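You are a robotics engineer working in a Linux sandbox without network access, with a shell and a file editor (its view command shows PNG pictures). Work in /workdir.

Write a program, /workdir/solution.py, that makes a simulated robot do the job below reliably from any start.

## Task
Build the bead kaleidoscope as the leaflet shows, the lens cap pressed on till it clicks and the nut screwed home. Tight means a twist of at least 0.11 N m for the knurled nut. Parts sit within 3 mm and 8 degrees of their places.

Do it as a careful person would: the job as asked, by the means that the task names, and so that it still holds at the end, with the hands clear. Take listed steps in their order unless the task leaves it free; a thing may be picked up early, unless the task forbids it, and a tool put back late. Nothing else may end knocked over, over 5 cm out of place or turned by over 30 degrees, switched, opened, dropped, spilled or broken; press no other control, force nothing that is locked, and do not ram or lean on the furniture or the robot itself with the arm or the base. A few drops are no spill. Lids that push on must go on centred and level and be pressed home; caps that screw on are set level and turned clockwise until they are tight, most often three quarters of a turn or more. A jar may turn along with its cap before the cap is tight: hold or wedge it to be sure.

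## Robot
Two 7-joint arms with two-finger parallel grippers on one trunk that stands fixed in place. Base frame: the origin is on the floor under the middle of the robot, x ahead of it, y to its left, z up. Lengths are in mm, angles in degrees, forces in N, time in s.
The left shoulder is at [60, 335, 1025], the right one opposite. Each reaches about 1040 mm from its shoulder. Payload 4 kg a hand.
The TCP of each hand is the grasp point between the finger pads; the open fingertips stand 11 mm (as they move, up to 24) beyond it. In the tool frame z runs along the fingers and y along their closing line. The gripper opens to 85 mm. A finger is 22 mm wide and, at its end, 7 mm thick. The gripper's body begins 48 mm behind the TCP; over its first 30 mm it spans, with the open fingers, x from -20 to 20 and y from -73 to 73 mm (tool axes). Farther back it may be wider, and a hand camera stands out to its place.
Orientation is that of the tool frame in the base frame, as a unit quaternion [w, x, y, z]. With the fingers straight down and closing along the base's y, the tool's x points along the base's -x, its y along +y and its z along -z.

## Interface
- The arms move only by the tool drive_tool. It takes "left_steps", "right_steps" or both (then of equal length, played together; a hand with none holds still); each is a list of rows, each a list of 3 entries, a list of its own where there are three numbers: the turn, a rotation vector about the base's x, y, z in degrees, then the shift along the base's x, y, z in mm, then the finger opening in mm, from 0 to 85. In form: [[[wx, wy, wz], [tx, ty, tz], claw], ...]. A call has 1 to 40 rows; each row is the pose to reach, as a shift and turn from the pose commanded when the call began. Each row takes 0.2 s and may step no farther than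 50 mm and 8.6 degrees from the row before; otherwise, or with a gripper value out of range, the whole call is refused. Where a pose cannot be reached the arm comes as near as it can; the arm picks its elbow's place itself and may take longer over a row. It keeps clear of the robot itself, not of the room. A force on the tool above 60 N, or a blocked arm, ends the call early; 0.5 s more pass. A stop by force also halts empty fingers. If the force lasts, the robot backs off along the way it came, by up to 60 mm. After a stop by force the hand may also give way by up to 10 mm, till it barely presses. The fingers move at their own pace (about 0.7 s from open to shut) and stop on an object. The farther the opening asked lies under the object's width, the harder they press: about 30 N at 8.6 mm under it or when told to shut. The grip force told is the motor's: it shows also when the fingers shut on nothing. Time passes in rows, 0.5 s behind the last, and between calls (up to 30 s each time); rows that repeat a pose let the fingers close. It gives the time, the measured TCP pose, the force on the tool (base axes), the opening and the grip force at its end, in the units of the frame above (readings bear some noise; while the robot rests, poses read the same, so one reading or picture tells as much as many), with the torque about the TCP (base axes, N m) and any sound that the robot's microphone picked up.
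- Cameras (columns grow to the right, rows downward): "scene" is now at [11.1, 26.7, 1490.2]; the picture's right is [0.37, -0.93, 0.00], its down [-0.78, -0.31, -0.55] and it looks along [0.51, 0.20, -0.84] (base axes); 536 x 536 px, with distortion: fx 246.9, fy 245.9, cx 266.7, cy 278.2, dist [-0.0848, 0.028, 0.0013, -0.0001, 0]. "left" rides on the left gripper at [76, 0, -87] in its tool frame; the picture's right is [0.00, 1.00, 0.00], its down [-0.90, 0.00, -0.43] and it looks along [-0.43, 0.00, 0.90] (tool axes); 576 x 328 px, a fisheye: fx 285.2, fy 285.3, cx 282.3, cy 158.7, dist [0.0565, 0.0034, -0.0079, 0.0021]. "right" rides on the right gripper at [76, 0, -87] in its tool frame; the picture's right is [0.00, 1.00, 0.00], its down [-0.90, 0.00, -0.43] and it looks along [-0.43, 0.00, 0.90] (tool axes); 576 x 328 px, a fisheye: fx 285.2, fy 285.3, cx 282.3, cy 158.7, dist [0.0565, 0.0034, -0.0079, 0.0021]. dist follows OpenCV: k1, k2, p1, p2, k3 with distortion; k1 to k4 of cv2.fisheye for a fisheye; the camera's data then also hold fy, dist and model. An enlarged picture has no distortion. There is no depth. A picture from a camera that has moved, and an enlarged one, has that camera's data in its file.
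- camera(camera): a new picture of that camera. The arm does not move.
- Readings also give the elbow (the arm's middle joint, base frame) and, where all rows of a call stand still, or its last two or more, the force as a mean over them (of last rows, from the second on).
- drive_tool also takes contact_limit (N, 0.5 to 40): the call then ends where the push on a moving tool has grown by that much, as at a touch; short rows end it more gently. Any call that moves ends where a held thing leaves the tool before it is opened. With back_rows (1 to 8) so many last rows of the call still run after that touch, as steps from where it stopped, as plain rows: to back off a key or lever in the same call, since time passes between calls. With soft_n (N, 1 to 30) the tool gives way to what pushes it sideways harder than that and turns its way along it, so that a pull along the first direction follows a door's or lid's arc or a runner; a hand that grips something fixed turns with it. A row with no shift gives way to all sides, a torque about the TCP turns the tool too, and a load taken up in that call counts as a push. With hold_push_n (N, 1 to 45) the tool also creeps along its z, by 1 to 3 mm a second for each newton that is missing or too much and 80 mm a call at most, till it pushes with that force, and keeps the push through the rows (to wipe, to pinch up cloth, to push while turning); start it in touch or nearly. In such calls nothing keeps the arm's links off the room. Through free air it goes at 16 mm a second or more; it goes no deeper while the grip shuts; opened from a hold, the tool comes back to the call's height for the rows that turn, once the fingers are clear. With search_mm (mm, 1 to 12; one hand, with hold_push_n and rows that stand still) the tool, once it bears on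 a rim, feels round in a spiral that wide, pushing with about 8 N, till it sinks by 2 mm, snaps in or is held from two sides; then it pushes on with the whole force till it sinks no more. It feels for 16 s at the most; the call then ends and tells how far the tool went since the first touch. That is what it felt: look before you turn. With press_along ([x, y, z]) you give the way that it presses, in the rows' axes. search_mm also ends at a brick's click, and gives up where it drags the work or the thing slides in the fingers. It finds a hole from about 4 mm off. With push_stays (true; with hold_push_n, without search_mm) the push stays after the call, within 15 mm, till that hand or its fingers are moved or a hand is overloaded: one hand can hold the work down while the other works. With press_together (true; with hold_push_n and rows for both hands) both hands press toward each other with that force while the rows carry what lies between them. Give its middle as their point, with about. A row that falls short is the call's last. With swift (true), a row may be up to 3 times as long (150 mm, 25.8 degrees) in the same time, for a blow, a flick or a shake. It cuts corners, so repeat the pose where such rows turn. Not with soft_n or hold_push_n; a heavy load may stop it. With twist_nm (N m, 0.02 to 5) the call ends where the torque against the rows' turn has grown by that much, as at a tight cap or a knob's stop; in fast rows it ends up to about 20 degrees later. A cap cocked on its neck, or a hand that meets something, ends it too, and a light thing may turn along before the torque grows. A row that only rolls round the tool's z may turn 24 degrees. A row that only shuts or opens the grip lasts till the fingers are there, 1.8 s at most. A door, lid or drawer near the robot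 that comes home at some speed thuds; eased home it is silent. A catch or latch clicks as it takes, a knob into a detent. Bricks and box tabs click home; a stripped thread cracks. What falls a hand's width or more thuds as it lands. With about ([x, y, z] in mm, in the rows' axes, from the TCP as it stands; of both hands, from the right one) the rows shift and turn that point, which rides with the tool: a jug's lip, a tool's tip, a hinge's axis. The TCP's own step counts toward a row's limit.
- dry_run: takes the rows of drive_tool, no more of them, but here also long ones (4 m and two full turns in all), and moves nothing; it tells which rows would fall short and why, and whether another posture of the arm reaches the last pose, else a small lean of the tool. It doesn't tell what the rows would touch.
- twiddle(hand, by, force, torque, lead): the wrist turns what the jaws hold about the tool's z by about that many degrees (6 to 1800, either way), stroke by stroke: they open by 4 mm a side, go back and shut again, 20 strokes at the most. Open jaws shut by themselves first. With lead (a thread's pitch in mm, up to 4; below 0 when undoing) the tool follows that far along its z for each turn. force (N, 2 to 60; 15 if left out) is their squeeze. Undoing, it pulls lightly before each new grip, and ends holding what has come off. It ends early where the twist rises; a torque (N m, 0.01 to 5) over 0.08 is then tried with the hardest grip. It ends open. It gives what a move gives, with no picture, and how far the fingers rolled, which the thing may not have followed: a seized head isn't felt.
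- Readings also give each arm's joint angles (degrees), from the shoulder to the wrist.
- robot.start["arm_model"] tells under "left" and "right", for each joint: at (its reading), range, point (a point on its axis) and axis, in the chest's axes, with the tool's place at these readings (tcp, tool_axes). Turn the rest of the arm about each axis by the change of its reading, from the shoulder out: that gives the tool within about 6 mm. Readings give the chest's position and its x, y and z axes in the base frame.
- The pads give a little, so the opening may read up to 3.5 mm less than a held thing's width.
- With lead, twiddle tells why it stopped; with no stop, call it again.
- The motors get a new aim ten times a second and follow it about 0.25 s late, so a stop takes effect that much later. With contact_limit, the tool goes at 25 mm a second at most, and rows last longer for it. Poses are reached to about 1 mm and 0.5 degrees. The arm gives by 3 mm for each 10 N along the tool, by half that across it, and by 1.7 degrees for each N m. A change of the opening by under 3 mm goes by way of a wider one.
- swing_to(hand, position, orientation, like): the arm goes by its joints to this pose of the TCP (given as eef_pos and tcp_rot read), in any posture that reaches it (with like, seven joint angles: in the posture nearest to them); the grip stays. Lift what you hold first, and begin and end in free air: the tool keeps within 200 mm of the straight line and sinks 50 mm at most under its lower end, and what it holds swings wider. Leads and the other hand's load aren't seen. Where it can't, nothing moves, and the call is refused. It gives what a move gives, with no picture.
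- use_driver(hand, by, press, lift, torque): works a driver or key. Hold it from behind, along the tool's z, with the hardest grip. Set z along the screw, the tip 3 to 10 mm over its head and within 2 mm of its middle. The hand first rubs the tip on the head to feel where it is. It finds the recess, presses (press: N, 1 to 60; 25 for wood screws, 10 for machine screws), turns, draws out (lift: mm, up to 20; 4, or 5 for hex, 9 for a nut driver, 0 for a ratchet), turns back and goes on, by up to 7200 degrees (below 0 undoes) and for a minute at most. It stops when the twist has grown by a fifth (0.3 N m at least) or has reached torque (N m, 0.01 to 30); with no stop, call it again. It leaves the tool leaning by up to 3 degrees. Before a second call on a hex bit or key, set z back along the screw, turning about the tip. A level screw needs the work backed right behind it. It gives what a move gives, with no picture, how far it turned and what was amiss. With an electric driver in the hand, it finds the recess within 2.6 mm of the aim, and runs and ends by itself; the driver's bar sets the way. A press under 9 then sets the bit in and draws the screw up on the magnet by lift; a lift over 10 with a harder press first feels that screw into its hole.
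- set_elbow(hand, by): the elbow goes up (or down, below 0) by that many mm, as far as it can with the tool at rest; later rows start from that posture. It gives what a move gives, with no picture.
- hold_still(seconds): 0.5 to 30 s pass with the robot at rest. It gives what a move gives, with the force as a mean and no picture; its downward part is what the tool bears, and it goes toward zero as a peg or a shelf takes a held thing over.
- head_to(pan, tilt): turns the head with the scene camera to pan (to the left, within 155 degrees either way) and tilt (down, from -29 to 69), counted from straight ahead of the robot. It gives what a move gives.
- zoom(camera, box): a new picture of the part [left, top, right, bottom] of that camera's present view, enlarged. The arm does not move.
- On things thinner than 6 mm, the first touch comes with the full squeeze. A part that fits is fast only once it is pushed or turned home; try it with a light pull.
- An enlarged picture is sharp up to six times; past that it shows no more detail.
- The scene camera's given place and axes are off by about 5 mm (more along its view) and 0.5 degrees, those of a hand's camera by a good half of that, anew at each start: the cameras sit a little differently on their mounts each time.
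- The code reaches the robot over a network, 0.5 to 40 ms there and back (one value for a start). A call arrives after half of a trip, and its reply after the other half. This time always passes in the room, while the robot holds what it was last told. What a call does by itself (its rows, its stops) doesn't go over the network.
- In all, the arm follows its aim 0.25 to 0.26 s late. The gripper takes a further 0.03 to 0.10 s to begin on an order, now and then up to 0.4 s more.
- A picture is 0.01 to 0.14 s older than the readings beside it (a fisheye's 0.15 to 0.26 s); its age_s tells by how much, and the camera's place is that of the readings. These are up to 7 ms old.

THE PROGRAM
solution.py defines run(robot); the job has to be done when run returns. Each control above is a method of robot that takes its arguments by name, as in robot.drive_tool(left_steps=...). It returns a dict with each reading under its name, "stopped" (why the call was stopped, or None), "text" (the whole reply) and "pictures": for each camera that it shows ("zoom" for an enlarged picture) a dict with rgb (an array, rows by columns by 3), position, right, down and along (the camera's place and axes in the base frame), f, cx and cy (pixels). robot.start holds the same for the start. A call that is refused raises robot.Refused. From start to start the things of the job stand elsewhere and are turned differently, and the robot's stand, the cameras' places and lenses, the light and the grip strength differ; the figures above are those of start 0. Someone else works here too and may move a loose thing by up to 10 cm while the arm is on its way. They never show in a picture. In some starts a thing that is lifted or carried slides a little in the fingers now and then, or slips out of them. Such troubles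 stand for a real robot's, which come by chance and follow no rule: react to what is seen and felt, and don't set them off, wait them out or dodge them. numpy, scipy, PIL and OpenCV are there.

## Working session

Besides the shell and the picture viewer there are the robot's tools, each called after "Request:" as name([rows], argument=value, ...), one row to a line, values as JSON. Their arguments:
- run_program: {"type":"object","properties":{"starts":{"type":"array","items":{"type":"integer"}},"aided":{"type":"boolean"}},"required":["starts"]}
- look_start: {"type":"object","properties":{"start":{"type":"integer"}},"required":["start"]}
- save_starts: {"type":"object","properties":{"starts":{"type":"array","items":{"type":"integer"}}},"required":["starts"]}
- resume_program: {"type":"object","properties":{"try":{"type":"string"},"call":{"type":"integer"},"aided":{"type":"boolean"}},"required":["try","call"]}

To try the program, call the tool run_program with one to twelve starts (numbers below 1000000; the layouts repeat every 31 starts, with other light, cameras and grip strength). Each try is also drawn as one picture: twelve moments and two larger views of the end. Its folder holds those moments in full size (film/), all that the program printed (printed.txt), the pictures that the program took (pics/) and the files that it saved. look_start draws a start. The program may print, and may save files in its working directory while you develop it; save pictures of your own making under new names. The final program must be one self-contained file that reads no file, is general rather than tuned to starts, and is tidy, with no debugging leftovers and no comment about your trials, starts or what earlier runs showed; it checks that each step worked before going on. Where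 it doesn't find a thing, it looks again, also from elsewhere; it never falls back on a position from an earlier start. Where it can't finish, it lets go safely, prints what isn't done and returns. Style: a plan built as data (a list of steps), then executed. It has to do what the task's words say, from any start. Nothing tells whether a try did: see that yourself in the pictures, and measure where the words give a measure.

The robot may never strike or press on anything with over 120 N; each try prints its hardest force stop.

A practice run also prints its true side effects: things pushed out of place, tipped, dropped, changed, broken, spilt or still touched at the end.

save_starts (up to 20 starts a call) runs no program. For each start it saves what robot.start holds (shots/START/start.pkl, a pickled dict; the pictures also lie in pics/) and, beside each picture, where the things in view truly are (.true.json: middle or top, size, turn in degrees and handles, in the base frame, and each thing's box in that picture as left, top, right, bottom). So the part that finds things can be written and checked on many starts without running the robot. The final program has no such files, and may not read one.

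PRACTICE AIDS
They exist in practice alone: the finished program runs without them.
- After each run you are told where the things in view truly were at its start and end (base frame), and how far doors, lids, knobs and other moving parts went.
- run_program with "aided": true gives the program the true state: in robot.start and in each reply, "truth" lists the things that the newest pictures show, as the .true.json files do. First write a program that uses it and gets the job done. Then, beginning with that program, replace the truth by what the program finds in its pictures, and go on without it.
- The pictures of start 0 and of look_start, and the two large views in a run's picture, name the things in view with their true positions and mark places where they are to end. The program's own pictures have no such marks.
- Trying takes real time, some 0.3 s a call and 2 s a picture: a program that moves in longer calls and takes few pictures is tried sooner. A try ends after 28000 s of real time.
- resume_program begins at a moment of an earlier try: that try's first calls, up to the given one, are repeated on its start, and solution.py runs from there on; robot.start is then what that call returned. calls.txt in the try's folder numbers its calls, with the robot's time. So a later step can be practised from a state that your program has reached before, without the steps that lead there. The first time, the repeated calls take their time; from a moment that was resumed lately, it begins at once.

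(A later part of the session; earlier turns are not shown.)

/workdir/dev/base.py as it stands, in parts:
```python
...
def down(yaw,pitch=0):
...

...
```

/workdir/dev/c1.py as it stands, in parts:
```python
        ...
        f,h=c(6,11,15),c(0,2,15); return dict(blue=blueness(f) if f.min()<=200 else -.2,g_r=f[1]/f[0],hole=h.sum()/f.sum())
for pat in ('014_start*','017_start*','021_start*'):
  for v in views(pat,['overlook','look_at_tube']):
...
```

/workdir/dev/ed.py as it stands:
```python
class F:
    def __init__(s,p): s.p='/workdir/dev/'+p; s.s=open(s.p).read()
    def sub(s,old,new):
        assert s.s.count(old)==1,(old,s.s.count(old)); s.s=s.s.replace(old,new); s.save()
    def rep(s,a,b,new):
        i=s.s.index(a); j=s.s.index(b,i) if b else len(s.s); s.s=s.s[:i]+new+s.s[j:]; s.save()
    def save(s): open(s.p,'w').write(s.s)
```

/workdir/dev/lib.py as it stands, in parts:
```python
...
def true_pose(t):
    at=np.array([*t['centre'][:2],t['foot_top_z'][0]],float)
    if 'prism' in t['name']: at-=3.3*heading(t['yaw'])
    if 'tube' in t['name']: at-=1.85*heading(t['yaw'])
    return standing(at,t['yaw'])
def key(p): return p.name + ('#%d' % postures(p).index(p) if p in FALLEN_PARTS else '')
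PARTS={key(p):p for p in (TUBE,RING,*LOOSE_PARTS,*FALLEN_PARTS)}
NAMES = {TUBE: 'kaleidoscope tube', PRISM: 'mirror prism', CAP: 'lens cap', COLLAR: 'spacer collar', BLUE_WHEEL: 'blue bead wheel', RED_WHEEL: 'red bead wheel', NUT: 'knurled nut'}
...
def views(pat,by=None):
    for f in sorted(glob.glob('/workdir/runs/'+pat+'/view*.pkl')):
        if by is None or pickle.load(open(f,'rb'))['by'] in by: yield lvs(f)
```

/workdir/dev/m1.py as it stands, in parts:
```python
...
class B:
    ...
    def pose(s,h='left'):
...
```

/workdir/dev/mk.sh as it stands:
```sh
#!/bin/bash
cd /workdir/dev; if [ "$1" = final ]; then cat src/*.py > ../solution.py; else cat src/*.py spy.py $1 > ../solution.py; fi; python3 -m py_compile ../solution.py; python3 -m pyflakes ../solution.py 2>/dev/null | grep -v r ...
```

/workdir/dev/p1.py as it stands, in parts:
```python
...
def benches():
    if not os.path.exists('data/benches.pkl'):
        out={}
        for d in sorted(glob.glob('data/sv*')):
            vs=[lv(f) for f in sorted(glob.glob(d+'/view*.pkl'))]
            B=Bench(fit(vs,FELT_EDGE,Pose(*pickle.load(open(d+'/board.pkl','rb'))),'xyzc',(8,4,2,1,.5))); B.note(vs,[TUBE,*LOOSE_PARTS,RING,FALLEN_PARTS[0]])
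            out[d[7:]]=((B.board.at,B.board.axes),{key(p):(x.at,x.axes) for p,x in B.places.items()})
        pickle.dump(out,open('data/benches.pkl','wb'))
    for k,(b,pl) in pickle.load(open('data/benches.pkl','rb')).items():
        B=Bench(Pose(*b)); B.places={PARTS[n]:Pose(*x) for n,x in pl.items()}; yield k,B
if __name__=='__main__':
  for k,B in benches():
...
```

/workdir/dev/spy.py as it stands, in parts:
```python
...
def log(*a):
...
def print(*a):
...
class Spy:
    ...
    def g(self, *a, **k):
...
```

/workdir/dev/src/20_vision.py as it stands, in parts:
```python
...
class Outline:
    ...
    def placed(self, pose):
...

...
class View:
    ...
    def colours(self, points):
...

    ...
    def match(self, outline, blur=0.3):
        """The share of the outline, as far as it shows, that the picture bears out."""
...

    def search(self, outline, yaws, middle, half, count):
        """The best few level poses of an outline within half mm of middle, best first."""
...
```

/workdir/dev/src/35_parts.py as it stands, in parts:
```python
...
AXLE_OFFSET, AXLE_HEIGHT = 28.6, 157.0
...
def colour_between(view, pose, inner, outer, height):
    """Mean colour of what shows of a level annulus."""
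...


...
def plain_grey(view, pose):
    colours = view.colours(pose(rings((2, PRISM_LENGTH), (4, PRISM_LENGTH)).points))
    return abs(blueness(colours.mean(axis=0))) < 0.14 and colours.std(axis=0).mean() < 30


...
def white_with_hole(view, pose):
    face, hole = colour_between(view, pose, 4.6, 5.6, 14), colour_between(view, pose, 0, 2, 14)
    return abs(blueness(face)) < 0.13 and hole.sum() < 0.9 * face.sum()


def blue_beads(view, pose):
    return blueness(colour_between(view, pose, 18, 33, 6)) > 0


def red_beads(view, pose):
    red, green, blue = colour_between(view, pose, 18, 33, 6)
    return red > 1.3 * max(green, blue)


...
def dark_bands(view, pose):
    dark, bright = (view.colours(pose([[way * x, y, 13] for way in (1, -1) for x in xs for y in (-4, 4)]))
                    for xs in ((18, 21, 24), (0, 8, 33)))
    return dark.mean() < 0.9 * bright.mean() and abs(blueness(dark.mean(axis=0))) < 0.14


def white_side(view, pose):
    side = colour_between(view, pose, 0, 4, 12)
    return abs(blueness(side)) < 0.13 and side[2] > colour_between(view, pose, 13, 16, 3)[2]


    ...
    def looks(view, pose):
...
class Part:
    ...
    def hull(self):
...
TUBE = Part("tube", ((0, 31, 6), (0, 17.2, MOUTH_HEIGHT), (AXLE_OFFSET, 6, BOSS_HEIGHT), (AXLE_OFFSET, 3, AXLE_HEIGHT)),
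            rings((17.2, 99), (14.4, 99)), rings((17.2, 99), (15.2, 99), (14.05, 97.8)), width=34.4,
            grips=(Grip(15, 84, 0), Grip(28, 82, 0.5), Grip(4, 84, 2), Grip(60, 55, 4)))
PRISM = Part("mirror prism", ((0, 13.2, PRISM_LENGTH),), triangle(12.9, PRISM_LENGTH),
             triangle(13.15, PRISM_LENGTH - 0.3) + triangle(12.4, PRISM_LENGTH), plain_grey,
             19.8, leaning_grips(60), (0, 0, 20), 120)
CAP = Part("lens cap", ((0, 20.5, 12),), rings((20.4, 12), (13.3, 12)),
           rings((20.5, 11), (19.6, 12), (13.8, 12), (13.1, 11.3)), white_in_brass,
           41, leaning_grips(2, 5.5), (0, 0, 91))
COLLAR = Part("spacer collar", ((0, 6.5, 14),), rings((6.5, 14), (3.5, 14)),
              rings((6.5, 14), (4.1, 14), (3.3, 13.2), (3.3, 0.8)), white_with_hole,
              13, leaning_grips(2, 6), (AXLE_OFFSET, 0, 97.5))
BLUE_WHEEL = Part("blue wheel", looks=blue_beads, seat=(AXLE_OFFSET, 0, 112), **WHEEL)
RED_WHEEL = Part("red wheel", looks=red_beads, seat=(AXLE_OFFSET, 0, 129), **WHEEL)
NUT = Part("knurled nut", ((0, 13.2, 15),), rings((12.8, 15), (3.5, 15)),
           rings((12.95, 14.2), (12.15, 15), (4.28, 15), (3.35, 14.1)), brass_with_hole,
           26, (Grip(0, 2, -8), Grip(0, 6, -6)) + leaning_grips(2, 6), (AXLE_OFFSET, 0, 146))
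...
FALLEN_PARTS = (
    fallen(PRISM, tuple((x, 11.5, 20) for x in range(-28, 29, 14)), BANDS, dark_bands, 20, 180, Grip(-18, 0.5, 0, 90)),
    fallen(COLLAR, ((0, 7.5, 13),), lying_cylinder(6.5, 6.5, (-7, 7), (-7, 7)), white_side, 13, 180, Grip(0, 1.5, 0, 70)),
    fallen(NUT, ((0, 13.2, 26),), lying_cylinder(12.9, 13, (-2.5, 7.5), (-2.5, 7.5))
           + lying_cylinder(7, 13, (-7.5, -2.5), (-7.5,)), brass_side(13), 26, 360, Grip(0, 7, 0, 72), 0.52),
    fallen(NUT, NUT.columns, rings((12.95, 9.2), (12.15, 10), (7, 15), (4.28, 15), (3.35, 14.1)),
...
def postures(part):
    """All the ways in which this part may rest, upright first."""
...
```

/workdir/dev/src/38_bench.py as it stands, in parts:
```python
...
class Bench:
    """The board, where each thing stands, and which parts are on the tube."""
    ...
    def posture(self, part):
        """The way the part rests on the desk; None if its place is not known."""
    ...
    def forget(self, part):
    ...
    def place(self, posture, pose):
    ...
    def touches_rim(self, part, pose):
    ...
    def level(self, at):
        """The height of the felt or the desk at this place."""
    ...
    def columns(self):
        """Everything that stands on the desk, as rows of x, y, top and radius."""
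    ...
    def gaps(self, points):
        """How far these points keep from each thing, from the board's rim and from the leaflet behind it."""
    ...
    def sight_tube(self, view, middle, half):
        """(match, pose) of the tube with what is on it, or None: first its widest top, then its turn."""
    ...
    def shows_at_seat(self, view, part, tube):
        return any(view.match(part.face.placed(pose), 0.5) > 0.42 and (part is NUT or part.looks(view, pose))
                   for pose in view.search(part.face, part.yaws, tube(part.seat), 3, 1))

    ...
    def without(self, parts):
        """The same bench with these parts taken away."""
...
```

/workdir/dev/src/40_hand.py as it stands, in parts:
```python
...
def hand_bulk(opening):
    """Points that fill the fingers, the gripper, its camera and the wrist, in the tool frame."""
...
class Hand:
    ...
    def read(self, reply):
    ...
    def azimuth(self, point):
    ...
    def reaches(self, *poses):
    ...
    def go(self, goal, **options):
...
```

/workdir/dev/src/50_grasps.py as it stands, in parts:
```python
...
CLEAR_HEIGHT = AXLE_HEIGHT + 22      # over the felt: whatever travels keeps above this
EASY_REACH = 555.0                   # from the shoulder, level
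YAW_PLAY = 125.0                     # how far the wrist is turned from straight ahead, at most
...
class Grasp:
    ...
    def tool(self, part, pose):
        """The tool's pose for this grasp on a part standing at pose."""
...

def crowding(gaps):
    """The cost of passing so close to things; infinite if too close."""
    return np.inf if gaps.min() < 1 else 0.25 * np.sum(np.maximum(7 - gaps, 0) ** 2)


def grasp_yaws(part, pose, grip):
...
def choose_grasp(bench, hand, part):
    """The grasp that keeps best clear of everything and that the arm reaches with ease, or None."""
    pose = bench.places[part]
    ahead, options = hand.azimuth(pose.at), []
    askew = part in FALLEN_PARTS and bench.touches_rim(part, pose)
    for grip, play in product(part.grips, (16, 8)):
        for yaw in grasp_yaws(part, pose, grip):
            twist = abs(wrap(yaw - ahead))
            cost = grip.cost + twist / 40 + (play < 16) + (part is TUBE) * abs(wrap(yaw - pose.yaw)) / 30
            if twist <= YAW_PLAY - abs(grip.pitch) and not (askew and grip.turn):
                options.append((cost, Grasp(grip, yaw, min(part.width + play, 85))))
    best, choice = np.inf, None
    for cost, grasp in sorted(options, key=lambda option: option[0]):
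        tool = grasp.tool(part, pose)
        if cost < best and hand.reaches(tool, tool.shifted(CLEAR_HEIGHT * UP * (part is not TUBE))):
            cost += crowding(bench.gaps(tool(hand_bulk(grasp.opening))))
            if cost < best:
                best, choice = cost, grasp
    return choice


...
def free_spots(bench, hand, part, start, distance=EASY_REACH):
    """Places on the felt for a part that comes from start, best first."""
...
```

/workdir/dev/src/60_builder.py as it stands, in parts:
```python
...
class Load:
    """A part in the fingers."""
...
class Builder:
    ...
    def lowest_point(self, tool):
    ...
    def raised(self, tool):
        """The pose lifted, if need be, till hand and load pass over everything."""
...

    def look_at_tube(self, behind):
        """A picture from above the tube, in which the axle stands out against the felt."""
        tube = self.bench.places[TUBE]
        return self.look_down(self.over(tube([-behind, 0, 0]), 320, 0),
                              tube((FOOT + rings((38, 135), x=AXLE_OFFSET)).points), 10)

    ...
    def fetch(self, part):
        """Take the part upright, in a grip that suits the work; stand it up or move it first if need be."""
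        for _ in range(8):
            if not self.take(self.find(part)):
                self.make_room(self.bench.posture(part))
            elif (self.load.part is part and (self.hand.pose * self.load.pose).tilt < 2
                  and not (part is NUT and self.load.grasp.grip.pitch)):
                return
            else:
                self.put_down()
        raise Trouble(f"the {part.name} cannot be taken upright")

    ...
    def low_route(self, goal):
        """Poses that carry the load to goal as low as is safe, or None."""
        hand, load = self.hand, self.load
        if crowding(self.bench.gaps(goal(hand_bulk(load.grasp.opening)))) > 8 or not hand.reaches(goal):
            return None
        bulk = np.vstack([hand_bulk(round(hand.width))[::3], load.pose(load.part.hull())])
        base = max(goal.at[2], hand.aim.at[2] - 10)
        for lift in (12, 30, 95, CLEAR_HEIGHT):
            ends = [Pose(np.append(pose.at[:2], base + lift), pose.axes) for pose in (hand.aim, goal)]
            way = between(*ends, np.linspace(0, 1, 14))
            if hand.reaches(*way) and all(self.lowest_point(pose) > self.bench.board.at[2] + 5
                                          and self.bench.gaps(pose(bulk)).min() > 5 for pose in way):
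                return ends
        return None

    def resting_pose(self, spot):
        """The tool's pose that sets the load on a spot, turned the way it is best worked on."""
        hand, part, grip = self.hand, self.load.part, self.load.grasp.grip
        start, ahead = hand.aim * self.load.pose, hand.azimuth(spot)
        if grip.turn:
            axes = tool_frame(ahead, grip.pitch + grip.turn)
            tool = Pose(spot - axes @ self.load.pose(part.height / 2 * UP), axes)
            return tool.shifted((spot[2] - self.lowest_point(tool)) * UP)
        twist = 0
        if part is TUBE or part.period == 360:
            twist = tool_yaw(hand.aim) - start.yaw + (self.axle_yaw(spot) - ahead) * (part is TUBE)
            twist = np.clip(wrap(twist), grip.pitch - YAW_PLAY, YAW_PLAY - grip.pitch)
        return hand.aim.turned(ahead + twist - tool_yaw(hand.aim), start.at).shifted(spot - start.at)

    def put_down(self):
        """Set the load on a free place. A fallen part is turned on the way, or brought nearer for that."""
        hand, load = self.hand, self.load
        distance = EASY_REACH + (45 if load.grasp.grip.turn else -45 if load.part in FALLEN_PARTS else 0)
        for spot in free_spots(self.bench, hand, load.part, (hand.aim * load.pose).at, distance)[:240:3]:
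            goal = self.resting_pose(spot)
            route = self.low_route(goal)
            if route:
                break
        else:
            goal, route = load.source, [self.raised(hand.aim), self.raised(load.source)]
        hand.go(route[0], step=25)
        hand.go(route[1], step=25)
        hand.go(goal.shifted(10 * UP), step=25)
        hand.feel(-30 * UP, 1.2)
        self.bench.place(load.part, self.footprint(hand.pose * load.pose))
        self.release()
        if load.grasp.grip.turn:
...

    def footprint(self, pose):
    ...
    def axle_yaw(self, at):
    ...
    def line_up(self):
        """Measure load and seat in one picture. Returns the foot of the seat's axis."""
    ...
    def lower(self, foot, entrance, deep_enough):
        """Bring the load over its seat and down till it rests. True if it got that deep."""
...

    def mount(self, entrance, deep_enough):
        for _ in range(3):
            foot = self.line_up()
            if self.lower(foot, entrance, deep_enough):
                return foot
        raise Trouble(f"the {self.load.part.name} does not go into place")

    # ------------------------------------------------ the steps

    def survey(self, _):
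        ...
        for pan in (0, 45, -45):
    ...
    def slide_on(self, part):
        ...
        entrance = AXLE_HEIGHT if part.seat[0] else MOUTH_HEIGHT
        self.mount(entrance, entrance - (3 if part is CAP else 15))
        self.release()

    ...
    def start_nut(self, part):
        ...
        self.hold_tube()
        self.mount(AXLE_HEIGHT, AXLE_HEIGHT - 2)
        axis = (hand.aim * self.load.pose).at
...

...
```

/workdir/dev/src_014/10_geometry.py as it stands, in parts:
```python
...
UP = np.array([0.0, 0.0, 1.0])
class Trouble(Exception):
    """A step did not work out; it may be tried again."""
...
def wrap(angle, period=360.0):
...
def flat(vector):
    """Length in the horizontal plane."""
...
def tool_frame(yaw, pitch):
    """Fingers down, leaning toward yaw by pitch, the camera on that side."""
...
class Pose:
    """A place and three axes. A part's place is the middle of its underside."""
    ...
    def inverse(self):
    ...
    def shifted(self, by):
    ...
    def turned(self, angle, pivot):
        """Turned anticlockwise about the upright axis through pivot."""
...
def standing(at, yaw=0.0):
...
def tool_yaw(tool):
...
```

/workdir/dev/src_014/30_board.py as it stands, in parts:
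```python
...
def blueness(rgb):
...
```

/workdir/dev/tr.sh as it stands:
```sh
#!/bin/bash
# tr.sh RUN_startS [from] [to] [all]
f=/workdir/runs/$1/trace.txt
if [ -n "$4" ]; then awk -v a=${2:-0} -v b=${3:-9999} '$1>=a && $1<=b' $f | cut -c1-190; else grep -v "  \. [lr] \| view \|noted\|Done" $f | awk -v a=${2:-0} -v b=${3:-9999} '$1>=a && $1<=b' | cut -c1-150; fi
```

```bash
cd /workdir/dev && cat > e.py <<'E'
from ed import F
p=F('src/35_parts.py')
p.sub("< 0.14 and colours.std","< 0.22 and colours.std")
p.sub("abs(blueness(face)) < 0.13 and hole","abs(blueness(face)) < 0.16 and hole")
p.sub('''    return blueness(colour_between(view, pose, 18, 33, 6)) > 0
''','''    red, green, blue = colour_between(view, pose, 18, 33, 6)
    return red < 0.9 * min(green, blue)
''')
p.sub('''    red, green, blue = colour_between(view, pose, 18, 33, 6)
    return red > 1.3 * max(green, blue)''','''    red, green, _ = colour_between(view, pose, 18, 33, 6)
    return red > 1.25 * green''')
p.sub("abs(blueness(dark.mean(axis=0))) < 0.14","abs(blueness(dark.mean(axis=0))) < 0.2")
p.sub("abs(blueness(side)) < 0.13","abs(blueness(side)) < 0.16")
u=F('src/60_builder.py')
u.rep('''    def resting_pose(self''','''        hand.go(route[0], step=25)''','''    def resting_poses(self, spot):
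        """Poses of the tool that set the load on a spot, turned the way it is best worked on."""
        hand, part, grip = self.hand, self.load.part, self.load.grasp.grip
        start, ahead = hand.aim * self.load.pose, hand.azimuth(spot)
        if grip.turn:
            frames = [tool_frame(ahead + aside, grip.pitch + grip.turn) for aside in (0, 25, -25, 50, -50)]
            tools = [Pose(spot - axes @ self.load.pose(part.height / 2 * UP), axes) for axes in frames]
            return [tool.shifted((spot[2] - self.lowest_point(tool)) * UP) for tool in tools]
        twist = 0
        if part is TUBE or part.period == 360:
            twist = tool_yaw(hand.aim) - start.yaw + (self.axle_yaw(spot) - ahead) * (part is TUBE)
            twist = np.clip(wrap(twist), grip.pitch - YAW_PLAY, YAW_PLAY - grip.pitch)
        return [hand.aim.turned(ahead + twist + aside - tool_yaw(hand.aim), start.at).shifted(spot - start.at)
                for aside in (0, 25, -25)]

    def way_down(self):
        """(goal, route) to a free place for the load; failing that, back to where it came from."""
        hand, load = self.hand, self.load
        part = postures(load.part)[0] if load.grasp.grip.turn else load.part
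        distance = EASY_REACH + (45 if load.grasp.grip.turn else -45 if part in FALLEN_PARTS else 0)
        spots = free_spots(self.bench, hand, part, (hand.aim * load.pose).at, distance)
        options = [(rank + 30 * choice, goal) for rank, spot in enumerate(spots[:300:2])
                   for choice, goal in enumerate(self.resting_poses(spot))]
        for _, goal in sorted(options, key=lambda option: option[0]):
            route = self.low_route(goal)
            if route:
                return goal, route
        return load.source, [self.raised(hand.aim), self.raised(load.source)]

    def put_down(self):
        """Set the load on a free place. A fallen part is turned on the way, or brought nearer for that."""
        hand, load = self.hand, self.load
        goal, route = self.way_down()
''')
u.sub("if crowding(self.bench.gaps(goal(hand_bulk(load.grasp.opening)))) > 8 or not hand.reaches(goal):","if not hand.reaches(goal) or crowding(self.bench.gaps(goal(hand_bulk(load.grasp.opening)))) > 8:")
u.rep('''    def mount(self''','''    # ------------------------------------------------ the steps''','''    def mount(self, entrance, deep_enough):
        """The load's height is known only roughly, so each further try asks for a little less."""
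        for allowance in (0, 1, 2):
            if self.lower(self.line_up(), entrance, deep_enough + allowance):
                return
        raise Trouble(f"the {self.load.part.name} does not go into place")

''')
u.sub("self.mount(AXLE_HEIGHT, AXLE_HEIGHT - 2)","self.mount(AXLE_HEIGHT, AXLE_HEIGHT - 3.2)")
u.sub("entrance - (3 if part is CAP else 15))","entrance - (3.5 if part is CAP else 15))")
E
python3 e.py; grep -h "lowered" ../runs/0{14,17,21}_start*/trace.txt | awk '{h=$7; k=(h>140)?"nut":(h>120)?"red":(h>105)?"blue":(h>96.9&&h<101)?"collar/capmiss":(h>85)?"cap":"prism"; a[k]=a[k] " " ($5=="True"?"":"F") h} END{for(k in a) print k ":" a[k]}'
cat > c2.py <<'E'
from lib import *
from collections import defaultdict
D=defaultdict(list); order=[PRISM,CAP,COLLAR,BLUE_WHEEL,RED_WHEEL,NUT]
for pat in ('017_start*','021_start*'):
  for v in views(pat,['look_at_tube']):
    b=v.bench; t=v.tp(TUBE)
    if t is None or flat(t.at-b.places[TUBE].at)>10: continue
    n=0
    for p in order:
        x=v.truth.get(NAMES[p])
        if x and x['foot_top_z'][0]>750 and flat(np.array(x['centre'])-t.at)<40: n=order.index(p)+1
    b.fitted=[TUBE]+order[:n]; s=b.sight_tube(v,b.places[TUBE].at,45)
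    D['tube',n].append(s[0] if s else 0)
    if not s: continue
    for k in (n-1,n):
        if 0<=k<6:
            p=order[k]; r=[(v.match(p.face.placed(x),.5),p is NUT or p.looks(v,x)) for x in v.search(p.face,p.yaws,s[1](p.seat),3,1)]
            D[p.name,'on' if k<n else 'off'].append(r[0][0]*(1 if r[0][1] else -1) if r else 0)
for k in sorted(D,key=str): print(k,len(D[k]),np.percentile(D[k],[0,10,50,90,100]).round(2))
E
time python3 c2.py
```

```text
cap: 90.7 92.4 92.4 93.5 93.6 92.3 92.3 91.9 93.4 96.9 92.5 90.8 92.6 92.3 92.0 92.5 92.4 92.4 92.5 92.2 92.3 91.1 92.0 90.8
nut: 152.4 154.4 152.9 153.0 152.9 155.0 152.4 153.1 152.8 152.8 152.7 154.1 152.9 152.2 152.9 155.0 154.8 154.9 152.7 152.8 152.7
prism: 37.4 41.2 40.1 39.0 39.7 38.9 40.4 39.9 38.5 40.7 38.8 37.9 40.5 41.4 39.0 37.8 38.2 39.9 41.7 39.4 37.0 39.5 41.9
red: 127.7 128.7 129.0 127.6 129.0 129.0 129.0 128.8 127.4 128.8 128.9 129.0 127.6 129.1 129.3 128.7 129.0 129.4 128.3 127.7 128.9 127.0 127.2
collar/capmiss: 97.9 F99.0 F99.0 F99.0 97.6 F98.0 98.0 F99.0 98.1 97.8 98.0 97.9 97.9 98.0 F98.3 98.1 F99.8 98.0 98.1 98.1 F100.1 97.8 98.1 97.9 98.1 F98.6 97.9 97.3 98.3 100.1 97.8
blue: 110.7 112.0 112.0 F110.5 F110.4 110.6 118.9 112.0 111.9 112.0 108.4 111.6 112.0 112.3 112.2 111.7 111.9 111.9 111.9 112.1 111.6 111.8 111.9 112.2 111.7
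('blue wheel', 'off') 20 [0. 0. 0. 0. 0.]
('blue wheel', 'on') 28 [0.91 0.92 0.95 0.97 0.98]
('knurled nut', 'off') 35 [0.   0.   0.   0.3  0.36]
('knurled nut', 'on') 17 [0.83 0.84 0.87 0.91 0.91]
('lens cap', 'off') 21 [-0.63 -0.58 -0.55 -0.52 -0.5 ]
('lens cap', 'on') 19 [0.89 0.9  0.92 0.94 0.95]
('mirror prism', 'off') 49 [0. 0. 0. 0. 0.]
('mirror prism', 'on') 21 [0.9  0.93 0.97 0.98 0.99]
('red wheel', 'off') 28 [-0.47 -0.41 -0.34 -0.27  0.  ]
('red wheel', 'on') 35 [0.79 0.84 0.9  0.95 0.98]
('spacer collar', 'off') 19 [0. 0. 0. 0. 0.]
('spacer collar', 'on') 20 [0.46 0.48 0.55 0.6  0.62]
('tube', 0) 49 [0.71 0.77 0.79 0.81 0.88]
('tube', 1) 21 [0.77 0.77 0.8  0.82 0.84]
('tube', 2) 19 [0.79 0.8  0.82 0.85 0.87]
('tube', 3) 20 [0.73 0.75 0.77 0.79 0.82]
('tube', 4) 28 [0.66 0.72 0.78 0.81 0.82]
('tube', 5) 35 [0.68 0.7  0.74 0.81 0.83]
('tube', 6) 17 [0.69 0.77 0.82 0.85 0.86]
real	2m26.057s
user	1m21.622s
sys	0m2.812s
```

```bash
cd /workdir/dev && cat > e.py <<'E'
from ed import F
b=F('src/38_bench.py')
b.sub('''        return any(view.match(part.face.placed(pose), 0.5) > 0.42 and''','''        enough = 0.33 if part is COLLAR else 0.55      # the axle hides much of the collar
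        return any(view.match(part.face.placed(pose), 0.5) > enough and''')
E
python3 e.py; grep "lowered False" ../runs/0{17,21}_start*/trace.txt | cut -c9-150; ./tr.sh 017_start9 0 999 all | grep -B19 -A8 "lowered False" | cut -c1-150; python3 - <<'E'
import glob,re
for f in sorted(glob.glob('/workdir/runs/021_start*/trace.txt')):
    L=open(f).read().split('\n'); out=[];n=0
    for l in L:
        if ' seat ' in l: n=0
        if 'conta, 3)' in l or 'conta, 7)' in l: n+=1
        if 'lowered' in l: out.append('%s%d'%('' if 'True' in l else 'F',n-1))
    print(f[18:25],*out)
E
```

```text
017_start7/trace.txt: 77  148  408 lowered False height 98.3 (([697., 352., 839.]), -17.0, 0) (([696.3, 354.2, 739. ]), 26.0, 0)
017_start9/trace.txt: 77  148  400 lowered False height 99.8 (([580., 406., 839.]), -18.0, 0) (([580.4, 406.1, 739. ]), 28.0, 0)
021_start33/trace.txt: 77  147  574 lowered False height 100.1 (([506., 479., 839.]), 57.0, 1) (([505.6, 480.8, 739. ]), 40.0, 0)
021_start39/trace.txt: 65  129  500 lowered False height 98.6 (([582., 276., 838.]), 136.0, 1) (([582.2, 276. , 739. ]), -1.0, 0)
 61  126  356 view 13 line_up
 61  126  357 load [-10.2   0.3  24.9] moved [0.1 0.3 0.1] [548.4 389.5 913.4] 67 (err, ([ 0.4, -0.5,  0.4]), , tilt, 0)
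 61  126  357 seat [580.1 405.9 739.3] match 0.81 [580.1 405.9 739.3] 27 (err, ([-0.3, -0.2,  0.3]), -1, tilt, 0)
 62  128  359  . l 4 [574.2, 403.5, 937.2] F [-0.2, 0.3, 0.2] Tz -0.02 w 40.7 36.1 j [ 30  22  37 119  12  10 -37]  
 63  131  364  . l 4 (conta, 3) [574.6, 403.4, 873.2] F [-0.1, 0.2, 1.0] Tz 0.04 w 40.7 35.6 j [ 26  31  34 123  10  -2 -38]  
 64  132  368  . l 2 [573.8, 402.8, 876.4] F [-0.5, 0.0, 0.6] Tz -0.04 w 40.7 36.0 j [ 27  30  34 123  10  -2 -38]  
 65  134  372  . l 18 (conta, 3) [573.6, 403.0, 865.6] F [0.0, -0.1, 0.3] Tz 0.0 w 40.7 35.5 j [ 26  32  34 124   9  -4 -38] in row 10 (left hand): th
 66  135  374  . l 2 [575.2, 403.9, 867.8] F [0.1, -0.3, -0.7] Tz -0.01 w 40.7 35.9 j [ 26  32  34 124  10  -3 -38]  
 67  137  377  . l 13 (conta, 3) [575.1, 403.6, 864.4] F [0.3, -0.4, -1.7] Tz -0.02 w 40.7 35.9 j [ 26  32  34 124   9  -4 -38] in row 4 (left hand): 
 68  138  378  . l 2 [574.1, 403.0, 867.2] F [0.2, 1.3, 0.1] Tz 0.03 w 40.7 35.9 j [ 26  32  34 124   9  -4 -38]  
 69  139  381  . l 12 (conta, 3) [573.2, 402.8, 865.5] F [0.2, -0.1, 0.6] Tz 0.0 w 40.7 35.9 j [ 26  32  34 124   9  -4 -38] in row 4 (left hand): the
 70  140  385  . l 2 [575.4, 403.6, 867.4] F [0.1, 0.8, 0.2] Tz 0.01 w 40.7 35.2 j [ 26  32  34 124   9  -3 -38]  
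 71  141  387  . l 12 (conta, 3) [575.1, 404.0, 864.2] F [0.4, 0.0, -0.4] Tz 0.03 w 40.7 35.9 j [ 26  32  34 124   9  -4 -38] in row 4 (left hand): th
 72  142  388  . l 2 [573.8, 402.6, 867.1] F [0.3, 0.3, 0.0] Tz 0.02 w 40.7 36.1 j [ 26  32  34 124   9  -4 -38]  
 73  143  390  . l 12 (conta, 3) [573.8, 402.6, 865.6] F [0.3, 0.7, 1.1] Tz 0.0 w 40.7 36.2 j [ 26  32  34 124   9  -4 -38] in row 3 (left hand): the 
 74  144  391  . l 2 [574.2, 404.0, 867.8] F [0.8, 0.1, -0.3] Tz 0.01 w 40.7 35.3 j [ 26  31  33 124  10  -4 -38]  
 75  146  394  . l 13 (conta, 3) [574.6, 404.0, 864.0] F [1.6, -0.2, 0.0] Tz 0.0 w 40.7 36.7 j [ 25  32  33 124  10  -4 -38] in row 5 (left hand): the
 76  147  395  . l 2 [574.2, 402.7, 867.5] F [1.1, 0.6, -0.1] Tz 0.01 w 40.7 36.2 j [ 26  32  34 124   9  -3 -38]  
 77  148  400  . l 12 (conta, 3) [574.4, 402.9, 865.2] F [-0.1, 1.7, 0.1] Tz 0.02 w 40.7 36.0 j [ 26  32  34 124   9  -4 -38] in row 4 (left hand): th
 77  148  400 lowered False height 99.8 (([580., 406., 839.]), -18.0, 0) (([580.4, 406.1, 739. ]), 28.0, 0)
 78  149  402  . l 4 [574.1, 402.8, 944.5] F [-0.7, 0.4, -0.6] Tz 0.02 w 40.7 35.8 j [ 31  21  38 119  11  11 -36]  
 79  150  404  . l 3 [540.0, 386.5, 940.4] F [1.0, 0.1, -0.1] Tz -0.01 w 40.7 35.6 j [ 41  19  47 125  13   9 -40]  
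 80  150  418 view 14 line_up
 80  150  419 load [-10.1  -0.3  24.9] moved [ 0.1 -0.6  0.1] [545.7 389.7 914.3] 67 (err, ([-0.3,  0.7,  0.3]), , tilt, 0)
 80  150  419 seat [581.1 407.4 739.3] match 0.88 [581.1 407.4 739.3] 27 (err, ([0.7, 1.3, 0.3]), -1, tilt, 0)
 81  152  421  . l 5 [575.3, 404.0, 938.7] F [-0.7, 0.4, -0.5] Tz -0.04 w 40.7 36.2 j [ 30  22  37 119  10  10 -36]  
 82  156  426  . l 4 (conta, 3) [574.3, 403.9, 874.1] F [0.0, 0.6, -0.3] Tz -0.01 w 40.7 36.3 j [ 26  30  34 123   8  -2 -37]  
 83  156  431  . l 2 [576.0, 404.5, 877.0] F [-0.1, 1.1, -0.4] Tz -0.01 w 40.7 35.4 j [ 26  30  34 123   8  -2 -37]  
start31 2 2 1 1 1 1
start32 1 1 1 1 1 2
start33 1 F7 3 2 1 1 1
start34
start35 1 5 1 1 1 1
start36 1 3 2 1 1 1
start37 1 6 1 1 1 1
start39 2 F7 2 2 1 1 1
start43 1 3 1 1 1 1 1 1
start46 1 3 1 1 1 1
start47 1 1 1 1 1 1
start49 1 7 1 1 1
```

```bash
cd /workdir/dev && cat > mc.py <<'E'
from lib import *
from collections import Counter
class FH(Hand):
    def __init__(s,sh): s.shoulder=np.array(sh); s.width=85; s.aim=s.pose=standing([0,0,0])
    def go(s,g,**k): s.aim=s.pose=g
class Sim(Builder):
    def __init__(s,b): s.bench=b; s.hand=FH([60,335,1025.]); s.holder=FH([60,-335,1025.]); s.load=None; s.log=[]
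    def find(s,p): return s.bench.posture(p)
    def locate_tube(s): return s.bench.places[TUBE]
    def hold_tube(s): s.log.append('slide')
    def let_go_of_tube(s): pass
    def take(s,p):
        p=s.bench.posture(p); g=choose_grasp(s.bench,s.hand,p)
        if g is None: s.log.append('noroom'); return False
        x=s.bench.places[p]; t=g.tool(p,x); s.load=Load(p,t.inverse()*x,g,t,p.width); s.bench.forget(p)
        s.hand.width=p.width; s.hand.go(t.shifted(10*UP)); s.log.append(key(p).split()[-1]+('T' if g.grip.turn else '')); return True
    def put_down(s):
        goal,route=s.way_down(); l=s.load; x=goal*l.pose
        if goal is l.source: s.log.append('back'); s.bench.place(l.part,x)
        elif l.grasp.grip.turn:
            P=postures(l.part); new=P[1] if l.part.period==0 and l.part.name in (NUT.name,CAP.name) else P[0]
            s.bench.place(new,s.footprint(standing(x(l.part.height/2*UP),tool_yaw(goal)+(180 if new is not P[0] else 0))))
        else: s.bench.place(l.part,s.footprint(x))
        s.load=None
order=[PRISM,CAP,COLLAR,BLUE_WHEEL,RED_WHEEL,NUT]
if not os.path.exists('benches.pkl'):
    S=[]
    for d in sorted(glob.glob('/workdir/runs/0[12][17]_start*'))[-20:]:
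        for f in sorted(glob.glob(d+'/view*.pkl')):
            k=pickle.load(open(f,'rb'))
            if k['by']=='line_up': st=k['state']; S.append(st); break
    pickle.dump(S,open('benches.pkl','wb'))
S=pickle.load(open('benches.pkl','rb'))
def case(P,seed):
    rng=np.random.default_rng(seed); st=S[seed%len(S)]; b=Bench(Pose(*st['board'])); up=postures(P)[0]
    b.places={PARTS[n]:Pose(*x) for n,x in st['places'].items()}; b.fitted=[TUBE]+order[:order.index(up)]
    for p in b.fitted[1:]+[up]: b.forget(p)
    while 1:
        at=b.board([rng.uniform(-230,230),rng.uniform(-150,110),0]); x=standing([*at[:2],b.level(at)],rng.uniform(0,360)*(P.period>0))
        c=b.columns(); h=x(P.hull())
        if (flat(h[:,None,:2]-c[:,:2])-c[:,3]).min()>0 and (flat(c[:,:2]-at[:2])-c[:,3]).min()>0 and flat(at-b.places[TUBE].at)<260: break
    b.place(P,x); return b,up,x
if __name__=='__main__':
  for name in sys.argv[2:]:
    P=PARTS[name]; ok=0; n=int(sys.argv[1]); L=[]; t0=time.time()
    for seed in range(n):
        b,up,x=case(P,seed); B=Sim(b); loc=b.board.inverse()(x.at)[:2].round(); dt=flat(x.at-b.places[TUBE].at)
        try: B.fetch(up); ok+=1; L.append(len(B.log))
        except Trouble as e: print('  ',seed,loc,'yaw%d'%wrap(x.yaw-B.hand.azimuth(x.at)),'d%d'%flat(x.at-B.hand.shoulder),'t%d'%dt,*B.log[:7],str(e)[9:25],flush=True)
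    print(name,ok,'/',n,'steps',np.mean(L).round(1),'%.0fs'%((time.time()-t0)/n),flush=True)
E
export OMP_NUM_THREADS=1; python3 mc.py 1 'spacer collar'; (timeout 560 python3 mc.py 40 'mirror prism#1' 'knurled nut' 'red wheel' > /tmp/a.txt 2>&1 &) ; timeout 560 python3 mc.py 30 'spacer collar#1' 'knurled nut#1' 'knurled nut#3' > /tmp/b.txt 2>&1; cat /tmp/a.txt /tmp/b.txt
```

```text
spacer collar 1 / 1 steps 1.0 1s
   4 [-193.    8.] yaw120 d490 t94 prism#1 prism#1 prism#1 prism#1 prism#1 prism#1 prism#1 r prism cannot b
   7 [58. 83.] yaw-83 d685 t169 noroom no room to take 
   23 [-178.   20.] yaw-67 d507 t81 prism#1 prism#1 prism#1 prism#1 prism#1 prism#1 prism#1 r prism cannot b
mirror prism#1 37 / 40 steps 2.7 1s
   7 [58. 83.] yaw-83 d685 t169 noroom no room to take 
   8 [-80. 107.] yaw103 d637 t235 noroom no room to take 
   28 [-215. -137.] yaw113 d364 t153 noroom no room to take 
spacer collar#1 27 / 30 steps 2.7 0s
   7 [58. 83.] yaw-83 d685 t169 noroom no room to take 
   8 [-80. 107.] yaw103 d637 t235 noroom no room to take 
knurled nut#1 28 / 30 steps 2.9 0s
   7 [58. 83.] yaw-83 d685 t169 noroom no room to take 
   8 [-80. 107.] yaw103 d637 t235 noroom no room to take 
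knurled nut#3 28 / 30 steps 2.9 0s
```

```bash
cd /workdir/dev && sleep 20; cat /tmp/a.txt | tail -8; cat > mc2.py <<'E'
from mc import *
for name,seed in (('mirror prism#1',7),('spacer collar#1',8),('spacer collar#1',28)):
    P=PARTS[name]; b,up,x=case(P,seed); B=Sim(b); h=B.hand; ahead=h.azimuth(x.at)
    print(name,seed,{key(p):b.board.inverse()(q.at)[:2].round() for p,q in b.places.items()}, 'yaw in board',wrap(x.yaw-b.board.yaw))
    for g in P.grips:
        for yaw in grasp_yaws(P,x,g):
            if abs(wrap(yaw-ahead))<=YAW_PLAY-abs(g.pitch):
                G=Grasp(g,yaw,P.width+8); t=G.tool(P,x); gp=b.gaps(t(hand_bulk(G.opening)))
                print('  ',g.pitch,g.low,g.along,'tw%d'%wrap(yaw-ahead),'gap %.0f'%gp.min(),gp.argmin()-len(gp),h.reaches(t),h.reaches(t.shifted(179*UP)),end=';')
    print()
P=PARTS['mirror prism#1']; b,up,x=case(P,4); B=Sim(b)
print({key(p):b.board.inverse()(q.at)[:2].round() for p,q in b.places.items()})
for _ in range(3):
    B.take(P); print(B.load.grasp); B.put_down(); x=b.places[P]; print(b.board.inverse()(x.at).round(),wrap(x.yaw-B.hand.azimuth(x.at)),b.touches_rim(P,x),flat(x.at-B.hand.shoulder))
E
python3 mc2.py | sed 's/array//g'
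```

```text
   4 [-193.    8.] yaw120 d490 t94 prism#1 prism#1 prism#1 prism#1 prism#1 prism#1 prism#1 r prism cannot b
   7 [58. 83.] yaw-83 d685 t169 noroom no room to take 
   23 [-178.   20.] yaw-67 d507 t81 prism#1 prism#1 prism#1 prism#1 prism#1 prism#1 prism#1 r prism cannot b
mirror prism#1 37 / 40 steps 2.7 1s
knurled nut 40 / 40 steps 1.4 0s
red wheel 40 / 40 steps 1.0 0s
mirror prism#1 7 {'blue wheel': ([186.,  55.]), 'red wheel': ([ 34., -58.]), 'lens cap': ([-176.,   81.]), 'knurled nut': ([-44., 104.]), 'spacer collar': ([  40., -154.]), 'wooden ring': ([-129.,   54.]), 'tube': ([-87.,  -4.]), 'mirror prism#1': ([58., 83.])} yaw in board -34.95046713800883
   -18 0.5 0.0 tw-83 gap 3 -6 True False;   -18 0.5 0.0 tw96 gap -13 -1 True False;   0 0.5 0 tw-83 gap 3 -5 True False;   0 0.5 0 tw96 gap 3 -5 True False;   0 0.5 20 tw-83 gap 3 -4 True False;   0 0.5 20 tw96 gap 3 -4 True False;   0 0.5 -20 tw-83 gap 3 -6 True False;   0 0.5 -20 tw96 gap 3 -6 True False;   0 4.5 0 tw-83 gap 3 -5 True False;   0 4.5 0 tw96 gap 3 -5 True False;   0 4.5 20 tw-83 gap 3 -3 True False;   0 4.5 20 tw96 gap 3 -3 True False;   0 4.5 -20 tw-83 gap 3 -7 True False;   0 4.5 -20 tw96 gap 3 -7 True False;   18 0.5 0 tw-83 gap 3 -4 True False;   18 0.5 0 tw96 gap 3 -6 True False;   18 0.5 20 tw-83 gap 3 -3 True False;   18 0.5 20 tw96 gap 3 -4 True False;   18 0.5 -20 tw-83 gap -9 -1 True False;   18 0.5 -20 tw96 gap 3 -7 True False;   18 4.5 0 tw-83 gap 3 -4 True False;   18 4.5 0 tw96 gap 3 -6 True False;   18 4.5 20 tw-83 gap 3 -3 True False;   18 4.5 20 tw96 gap 3 -4 True False;   18 4.5 -20 tw-83 gap -8 -1 True False;   18 4.5 -20 tw96 gap 3 -7 True False;   34 0.5 0 tw-83 gap -34 -1 True True;   34 0.5 20 tw-83 gap -22 -1 True True;   34 0.5 -20 tw-83 gap -45 -1 True False;   34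 4.5 0 tw-83 gap -33 -1 True True;   34 4.5 20 tw-83 gap -21 -1 True True;   34 4.5 -20 tw-83 gap -44 -1 True False;
spacer collar#1 8 {'blue wheel': ([192.,  39.]), 'red wheel': ([203., -84.]), 'knurled nut': ([-225.,  -70.]), 'wooden ring': ([-131.,   55.]), 'tube': ([ 69., -75.]), 'spacer collar#1': ([-80., 107.])} yaw in board 161.3791529679022
   0 1.5 0.0 tw103 gap -13 -1 True True;   0 1.5 0.0 tw-76 gap -13 -1 True True;   0 1.5 0 tw103 gap -13 -1 True True;   0 1.5 0 tw-76 gap -13 -1 True True;   0 5.5 0 tw103 gap -12 -1 True True;   0 5.5 0 tw-76 gap -12 -1 True True;   18 1.5 0 tw103 gap -5 -1 True True;   18 1.5 0 tw-76 gap -20 -1 True True;   18 5.5 0 tw103 gap -4 -1 True True;   18 5.5 0 tw-76 gap -19 -1 True True;   34 1.5 0 tw-76 gap -27 -1 True True;   34 5.5 0 tw-76 gap -26 -1 True True;
spacer collar#1 28 {'blue wheel': ([ 55., -76.]), 'red wheel': ([199., -67.]), 'wooden ring': ([-131.,   54.]), 'tube': ([-75., -74.]), 'knurled nut': ([-104.,  109.]), 'spacer collar#1': ([-215., -137.])} yaw in board 163.6426996419815
   0 1.5 0.0 tw113 gap -3 -2 True True;   0 1.5 0.0 tw-66 gap -3 -2 True True;   0 1.5 0 tw113 gap -3 -2 True True;   0 1.5 0 tw-66 gap -3 -2 True True;   0 5.5 0 tw113 gap -3 -2 True True;   0 5.5 0 tw-66 gap -3 -2 True True;   18 1.5 0 tw-66 gap -3 -2 True True;   18 5.5 0 tw-66 gap -3 -2 True True;   34 1.5 0 tw-66 gap -3 -2 True True;   34 5.5 0 tw-66 gap -3 -2 True True;
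{'red wheel': ([ 17., -58.]), 'lens cap': ([-183.,  -76.]), 'spacer collar': ([-223.,   50.]), 'wooden ring': ([-131.,   54.]), 'tube': ([-99.,  -2.]), 'blue wheel': ([188., -72.]), 'knurled nut': ([109.,  48.]), 'mirror prism#1': ([-193.,    8.])}
Grasp(grip=Grip(pitch=0, low=0.5, cost=15.0, turn=0.0, along=0), yaw=np.float64(135.53517037581813), opening=36)
[-195.   -3.    0.] 0.0 False 479.5032015742677
Grasp(grip=Grip(pitch=0, low=0.5, cost=15.0, turn=0.0, along=0), yaw=np.float64(14.91120807066878), opening=36)
[-195.   -3.    0.] 0.0 False 479.5032015742677
Grasp(grip=Grip(pitch=0, low=0.5, cost=15.0, turn=0.0, along=0), yaw=np.float64(14.91120807066878), opening=36)
[-195.   -3.    0.] 0.0 False 479.5032015742677
```

```bash
cd /workdir/dev && python3 - <<'E'
import glob,json,numpy as np
for d in sorted(glob.glob('/workdir/shots/*'),key=lambda s:int(s.split('/')[-1])):
    T={}
    for f in glob.glob(d+'/pics/*.true.json'):
        j=json.load(open(f)); j=j if isinstance(j,list) else j.get('things',j)
        for t in j: T[t['name']]=t
    l,b=T.get('kaleidoscope leaflet'),T.get('blue bead board')
    if l and b:
        y=np.radians(b['yaw']); v=np.subtract(l['centre'],b['centre'])
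        print(d[15:],'along %.0f across %.0f dyaw %.0f'%(v[0]*np.cos(y)+v[1]*np.sin(y),-v[0]*np.sin(y)+v[1]*np.cos(y),l['yaw']-b['yaw']),l.get('size'),l.get('foot_top_z'),end=' | ')
E
```

```text
5 along -2 across 306 dyaw -2 [420.0, 193.0, 265.0] [730.0, 995.0] | 9 along -86 across 287 dyaw 7 [420.0, 193.0, 265.0] [730.0, 995.0] | 12 along -27 across 298 dyaw -4 [420.0, 193.0, 265.0] [730.0, 995.0] | 13 along -22 across 309 dyaw 12 [420.0, 193.0, 265.0] [730.0, 995.0] | 16 along -58 across 276 dyaw -2 [420.0, 193.0, 265.0] [730.0, 995.0] | 18 along 5 across 296 dyaw 3 [420.0, 193.0, 265.0] [730.0, 995.0] | 
```

```bash
cd /workdir/dev && cat > e.py <<'E'
from ed import F
u=F('src/60_builder.py')
u.sub('''            route = self.low_route(goal)
            if route:
                return goal, route
''','''            route = self.low_route(goal)
            if route and self.easy_to_take_again(goal):
                return goal, route
''')
u.sub('''    def way_down(self):''','''    def easy_to_take_again(self, goal):
        """Would the load, put down so, leave room for the grip that it needs next?"""
        part, bench = self.load.part, self.bench.without([])
        if part is TUBE or self.load.grasp.grip.turn:
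            return True
        bench.place(part, self.footprint(goal * self.load.pose))
        grasp = choose_grasp(bench, self.hand, part)
        return grasp is not None and (grasp.grip.turn or serves_the_work(part, grasp.grip))

    def way_down(self):''')
u.sub('''            elif (self.load.part is part and (self.hand.pose * self.load.pose).tilt < 2
                  and not (part is NUT and self.load.grasp.grip.pitch)):
''','''            elif serves_the_work(self.load.part, self.load.grasp.grip) and (self.hand.pose * self.load.pose).tilt < 2:
''')
g=F('src/50_grasps.py')
g.sub('''def crowding(''','''def serves_the_work(part, grip):
    """Parts go on upright, and the nut is turned by a hand that points straight down."""
    return part not in FALLEN_PARTS and not (part is NUT and grip.pitch)


def crowding(''')
g.sub('''        if cost < best and hand.reaches(tool, tool.shifted(CLEAR_HEIGHT * UP * (part is not TUBE))):
            cost += crowding(bench.gaps(tool(hand_bulk(grasp.opening))))
''','''        lift = CLEAR_HEIGHT * UP * (part is not TUBE)
        if cost < best and hand.reaches(tool, tool.shifted(lift / 3)):
            cost += crowding(bench.gaps(tool(hand_bulk(grasp.opening)))) + 25 * (not hand.reaches(tool.shifted(lift)))
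''')
E
python3 e.py; export OMP_NUM_THREADS=1; (timeout 560 python3 mc.py 100 'mirror prism#1' 'knurled nut' 'red wheel#1' 'lens cap#2' > /tmp/a.txt 2>&1 &) ; timeout 560 python3 mc.py 60 'spacer collar#1' 'knurled nut#1' 'knurled nut#3' 'knurled nut#2' 'lens cap#1' > /tmp/b.txt 2>&1; sleep 60; cat /tmp/a.txt /tmp/b.txt | cut -c1-130
```

```text
   68 [ 58. 104.] yaw-111 d725 t86 noroom slide prism#1 back prism#1 back prism#1 r prism cannot b
   84 [107.  84.] yaw-87 d737 t163 noroom no room to take 
   99 [51. 92.] yaw87 d703 t176 prism#1 back prism#1 back prism#1 back prism#1 r prism cannot b
mirror prism#1 97 / 100 steps 2.7 1s
knurled nut 100 / 100 steps 1.4 0s
   8 [-80. 107.] yaw103 d637 t235 noroom no room to take 
   28 [-215. -137.] yaw113 d364 t153 noroom no room to take 
   43 [-23.  98.] yaw-44 d668 t185 noroom no room to take 
   55 [153.  76.] yaw82 d739 t184 noroom no room to take 
   56 [ 104. -146.] yaw12 d633 t182 noroom no room to take 
spacer collar#1 55 / 60 steps 2.6 1s
   8 [-80. 107.] yaw103 d637 t235 noroom no room to take 
   41 [209.  50.] yaw55 d817 t234 noroom no room to take 
   55 [153.  76.] yaw82 d739 t184 noroom no room to take 
   56 [ 104. -146.] yaw12 d633 t182 noroom no room to take 
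knurled nut#1 56 / 60 steps 2.9 0s
   8 [-80. 107.] yaw103 d637 t235 noroom no room to take 
   41 [209.  50.] yaw55 d817 t234 noroom no room to take 
   55 [153.  76.] yaw82 d739 t184 noroom no room to take 
   56 [ 104. -146.] yaw12 d633 t182 noroom no room to take 
   58 [-88.  79.] yaw78 d612 t203 noroom no room to take 
knurled nut#3 55 / 60 steps 2.8 0s
knurled nut#2 60 / 60 steps 4.4 1s
lens cap#1 60 / 60 steps 2.5 0s
```

```bash
cd /workdir/dev && ./mk.sh
```

```text
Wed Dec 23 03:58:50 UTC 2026
```

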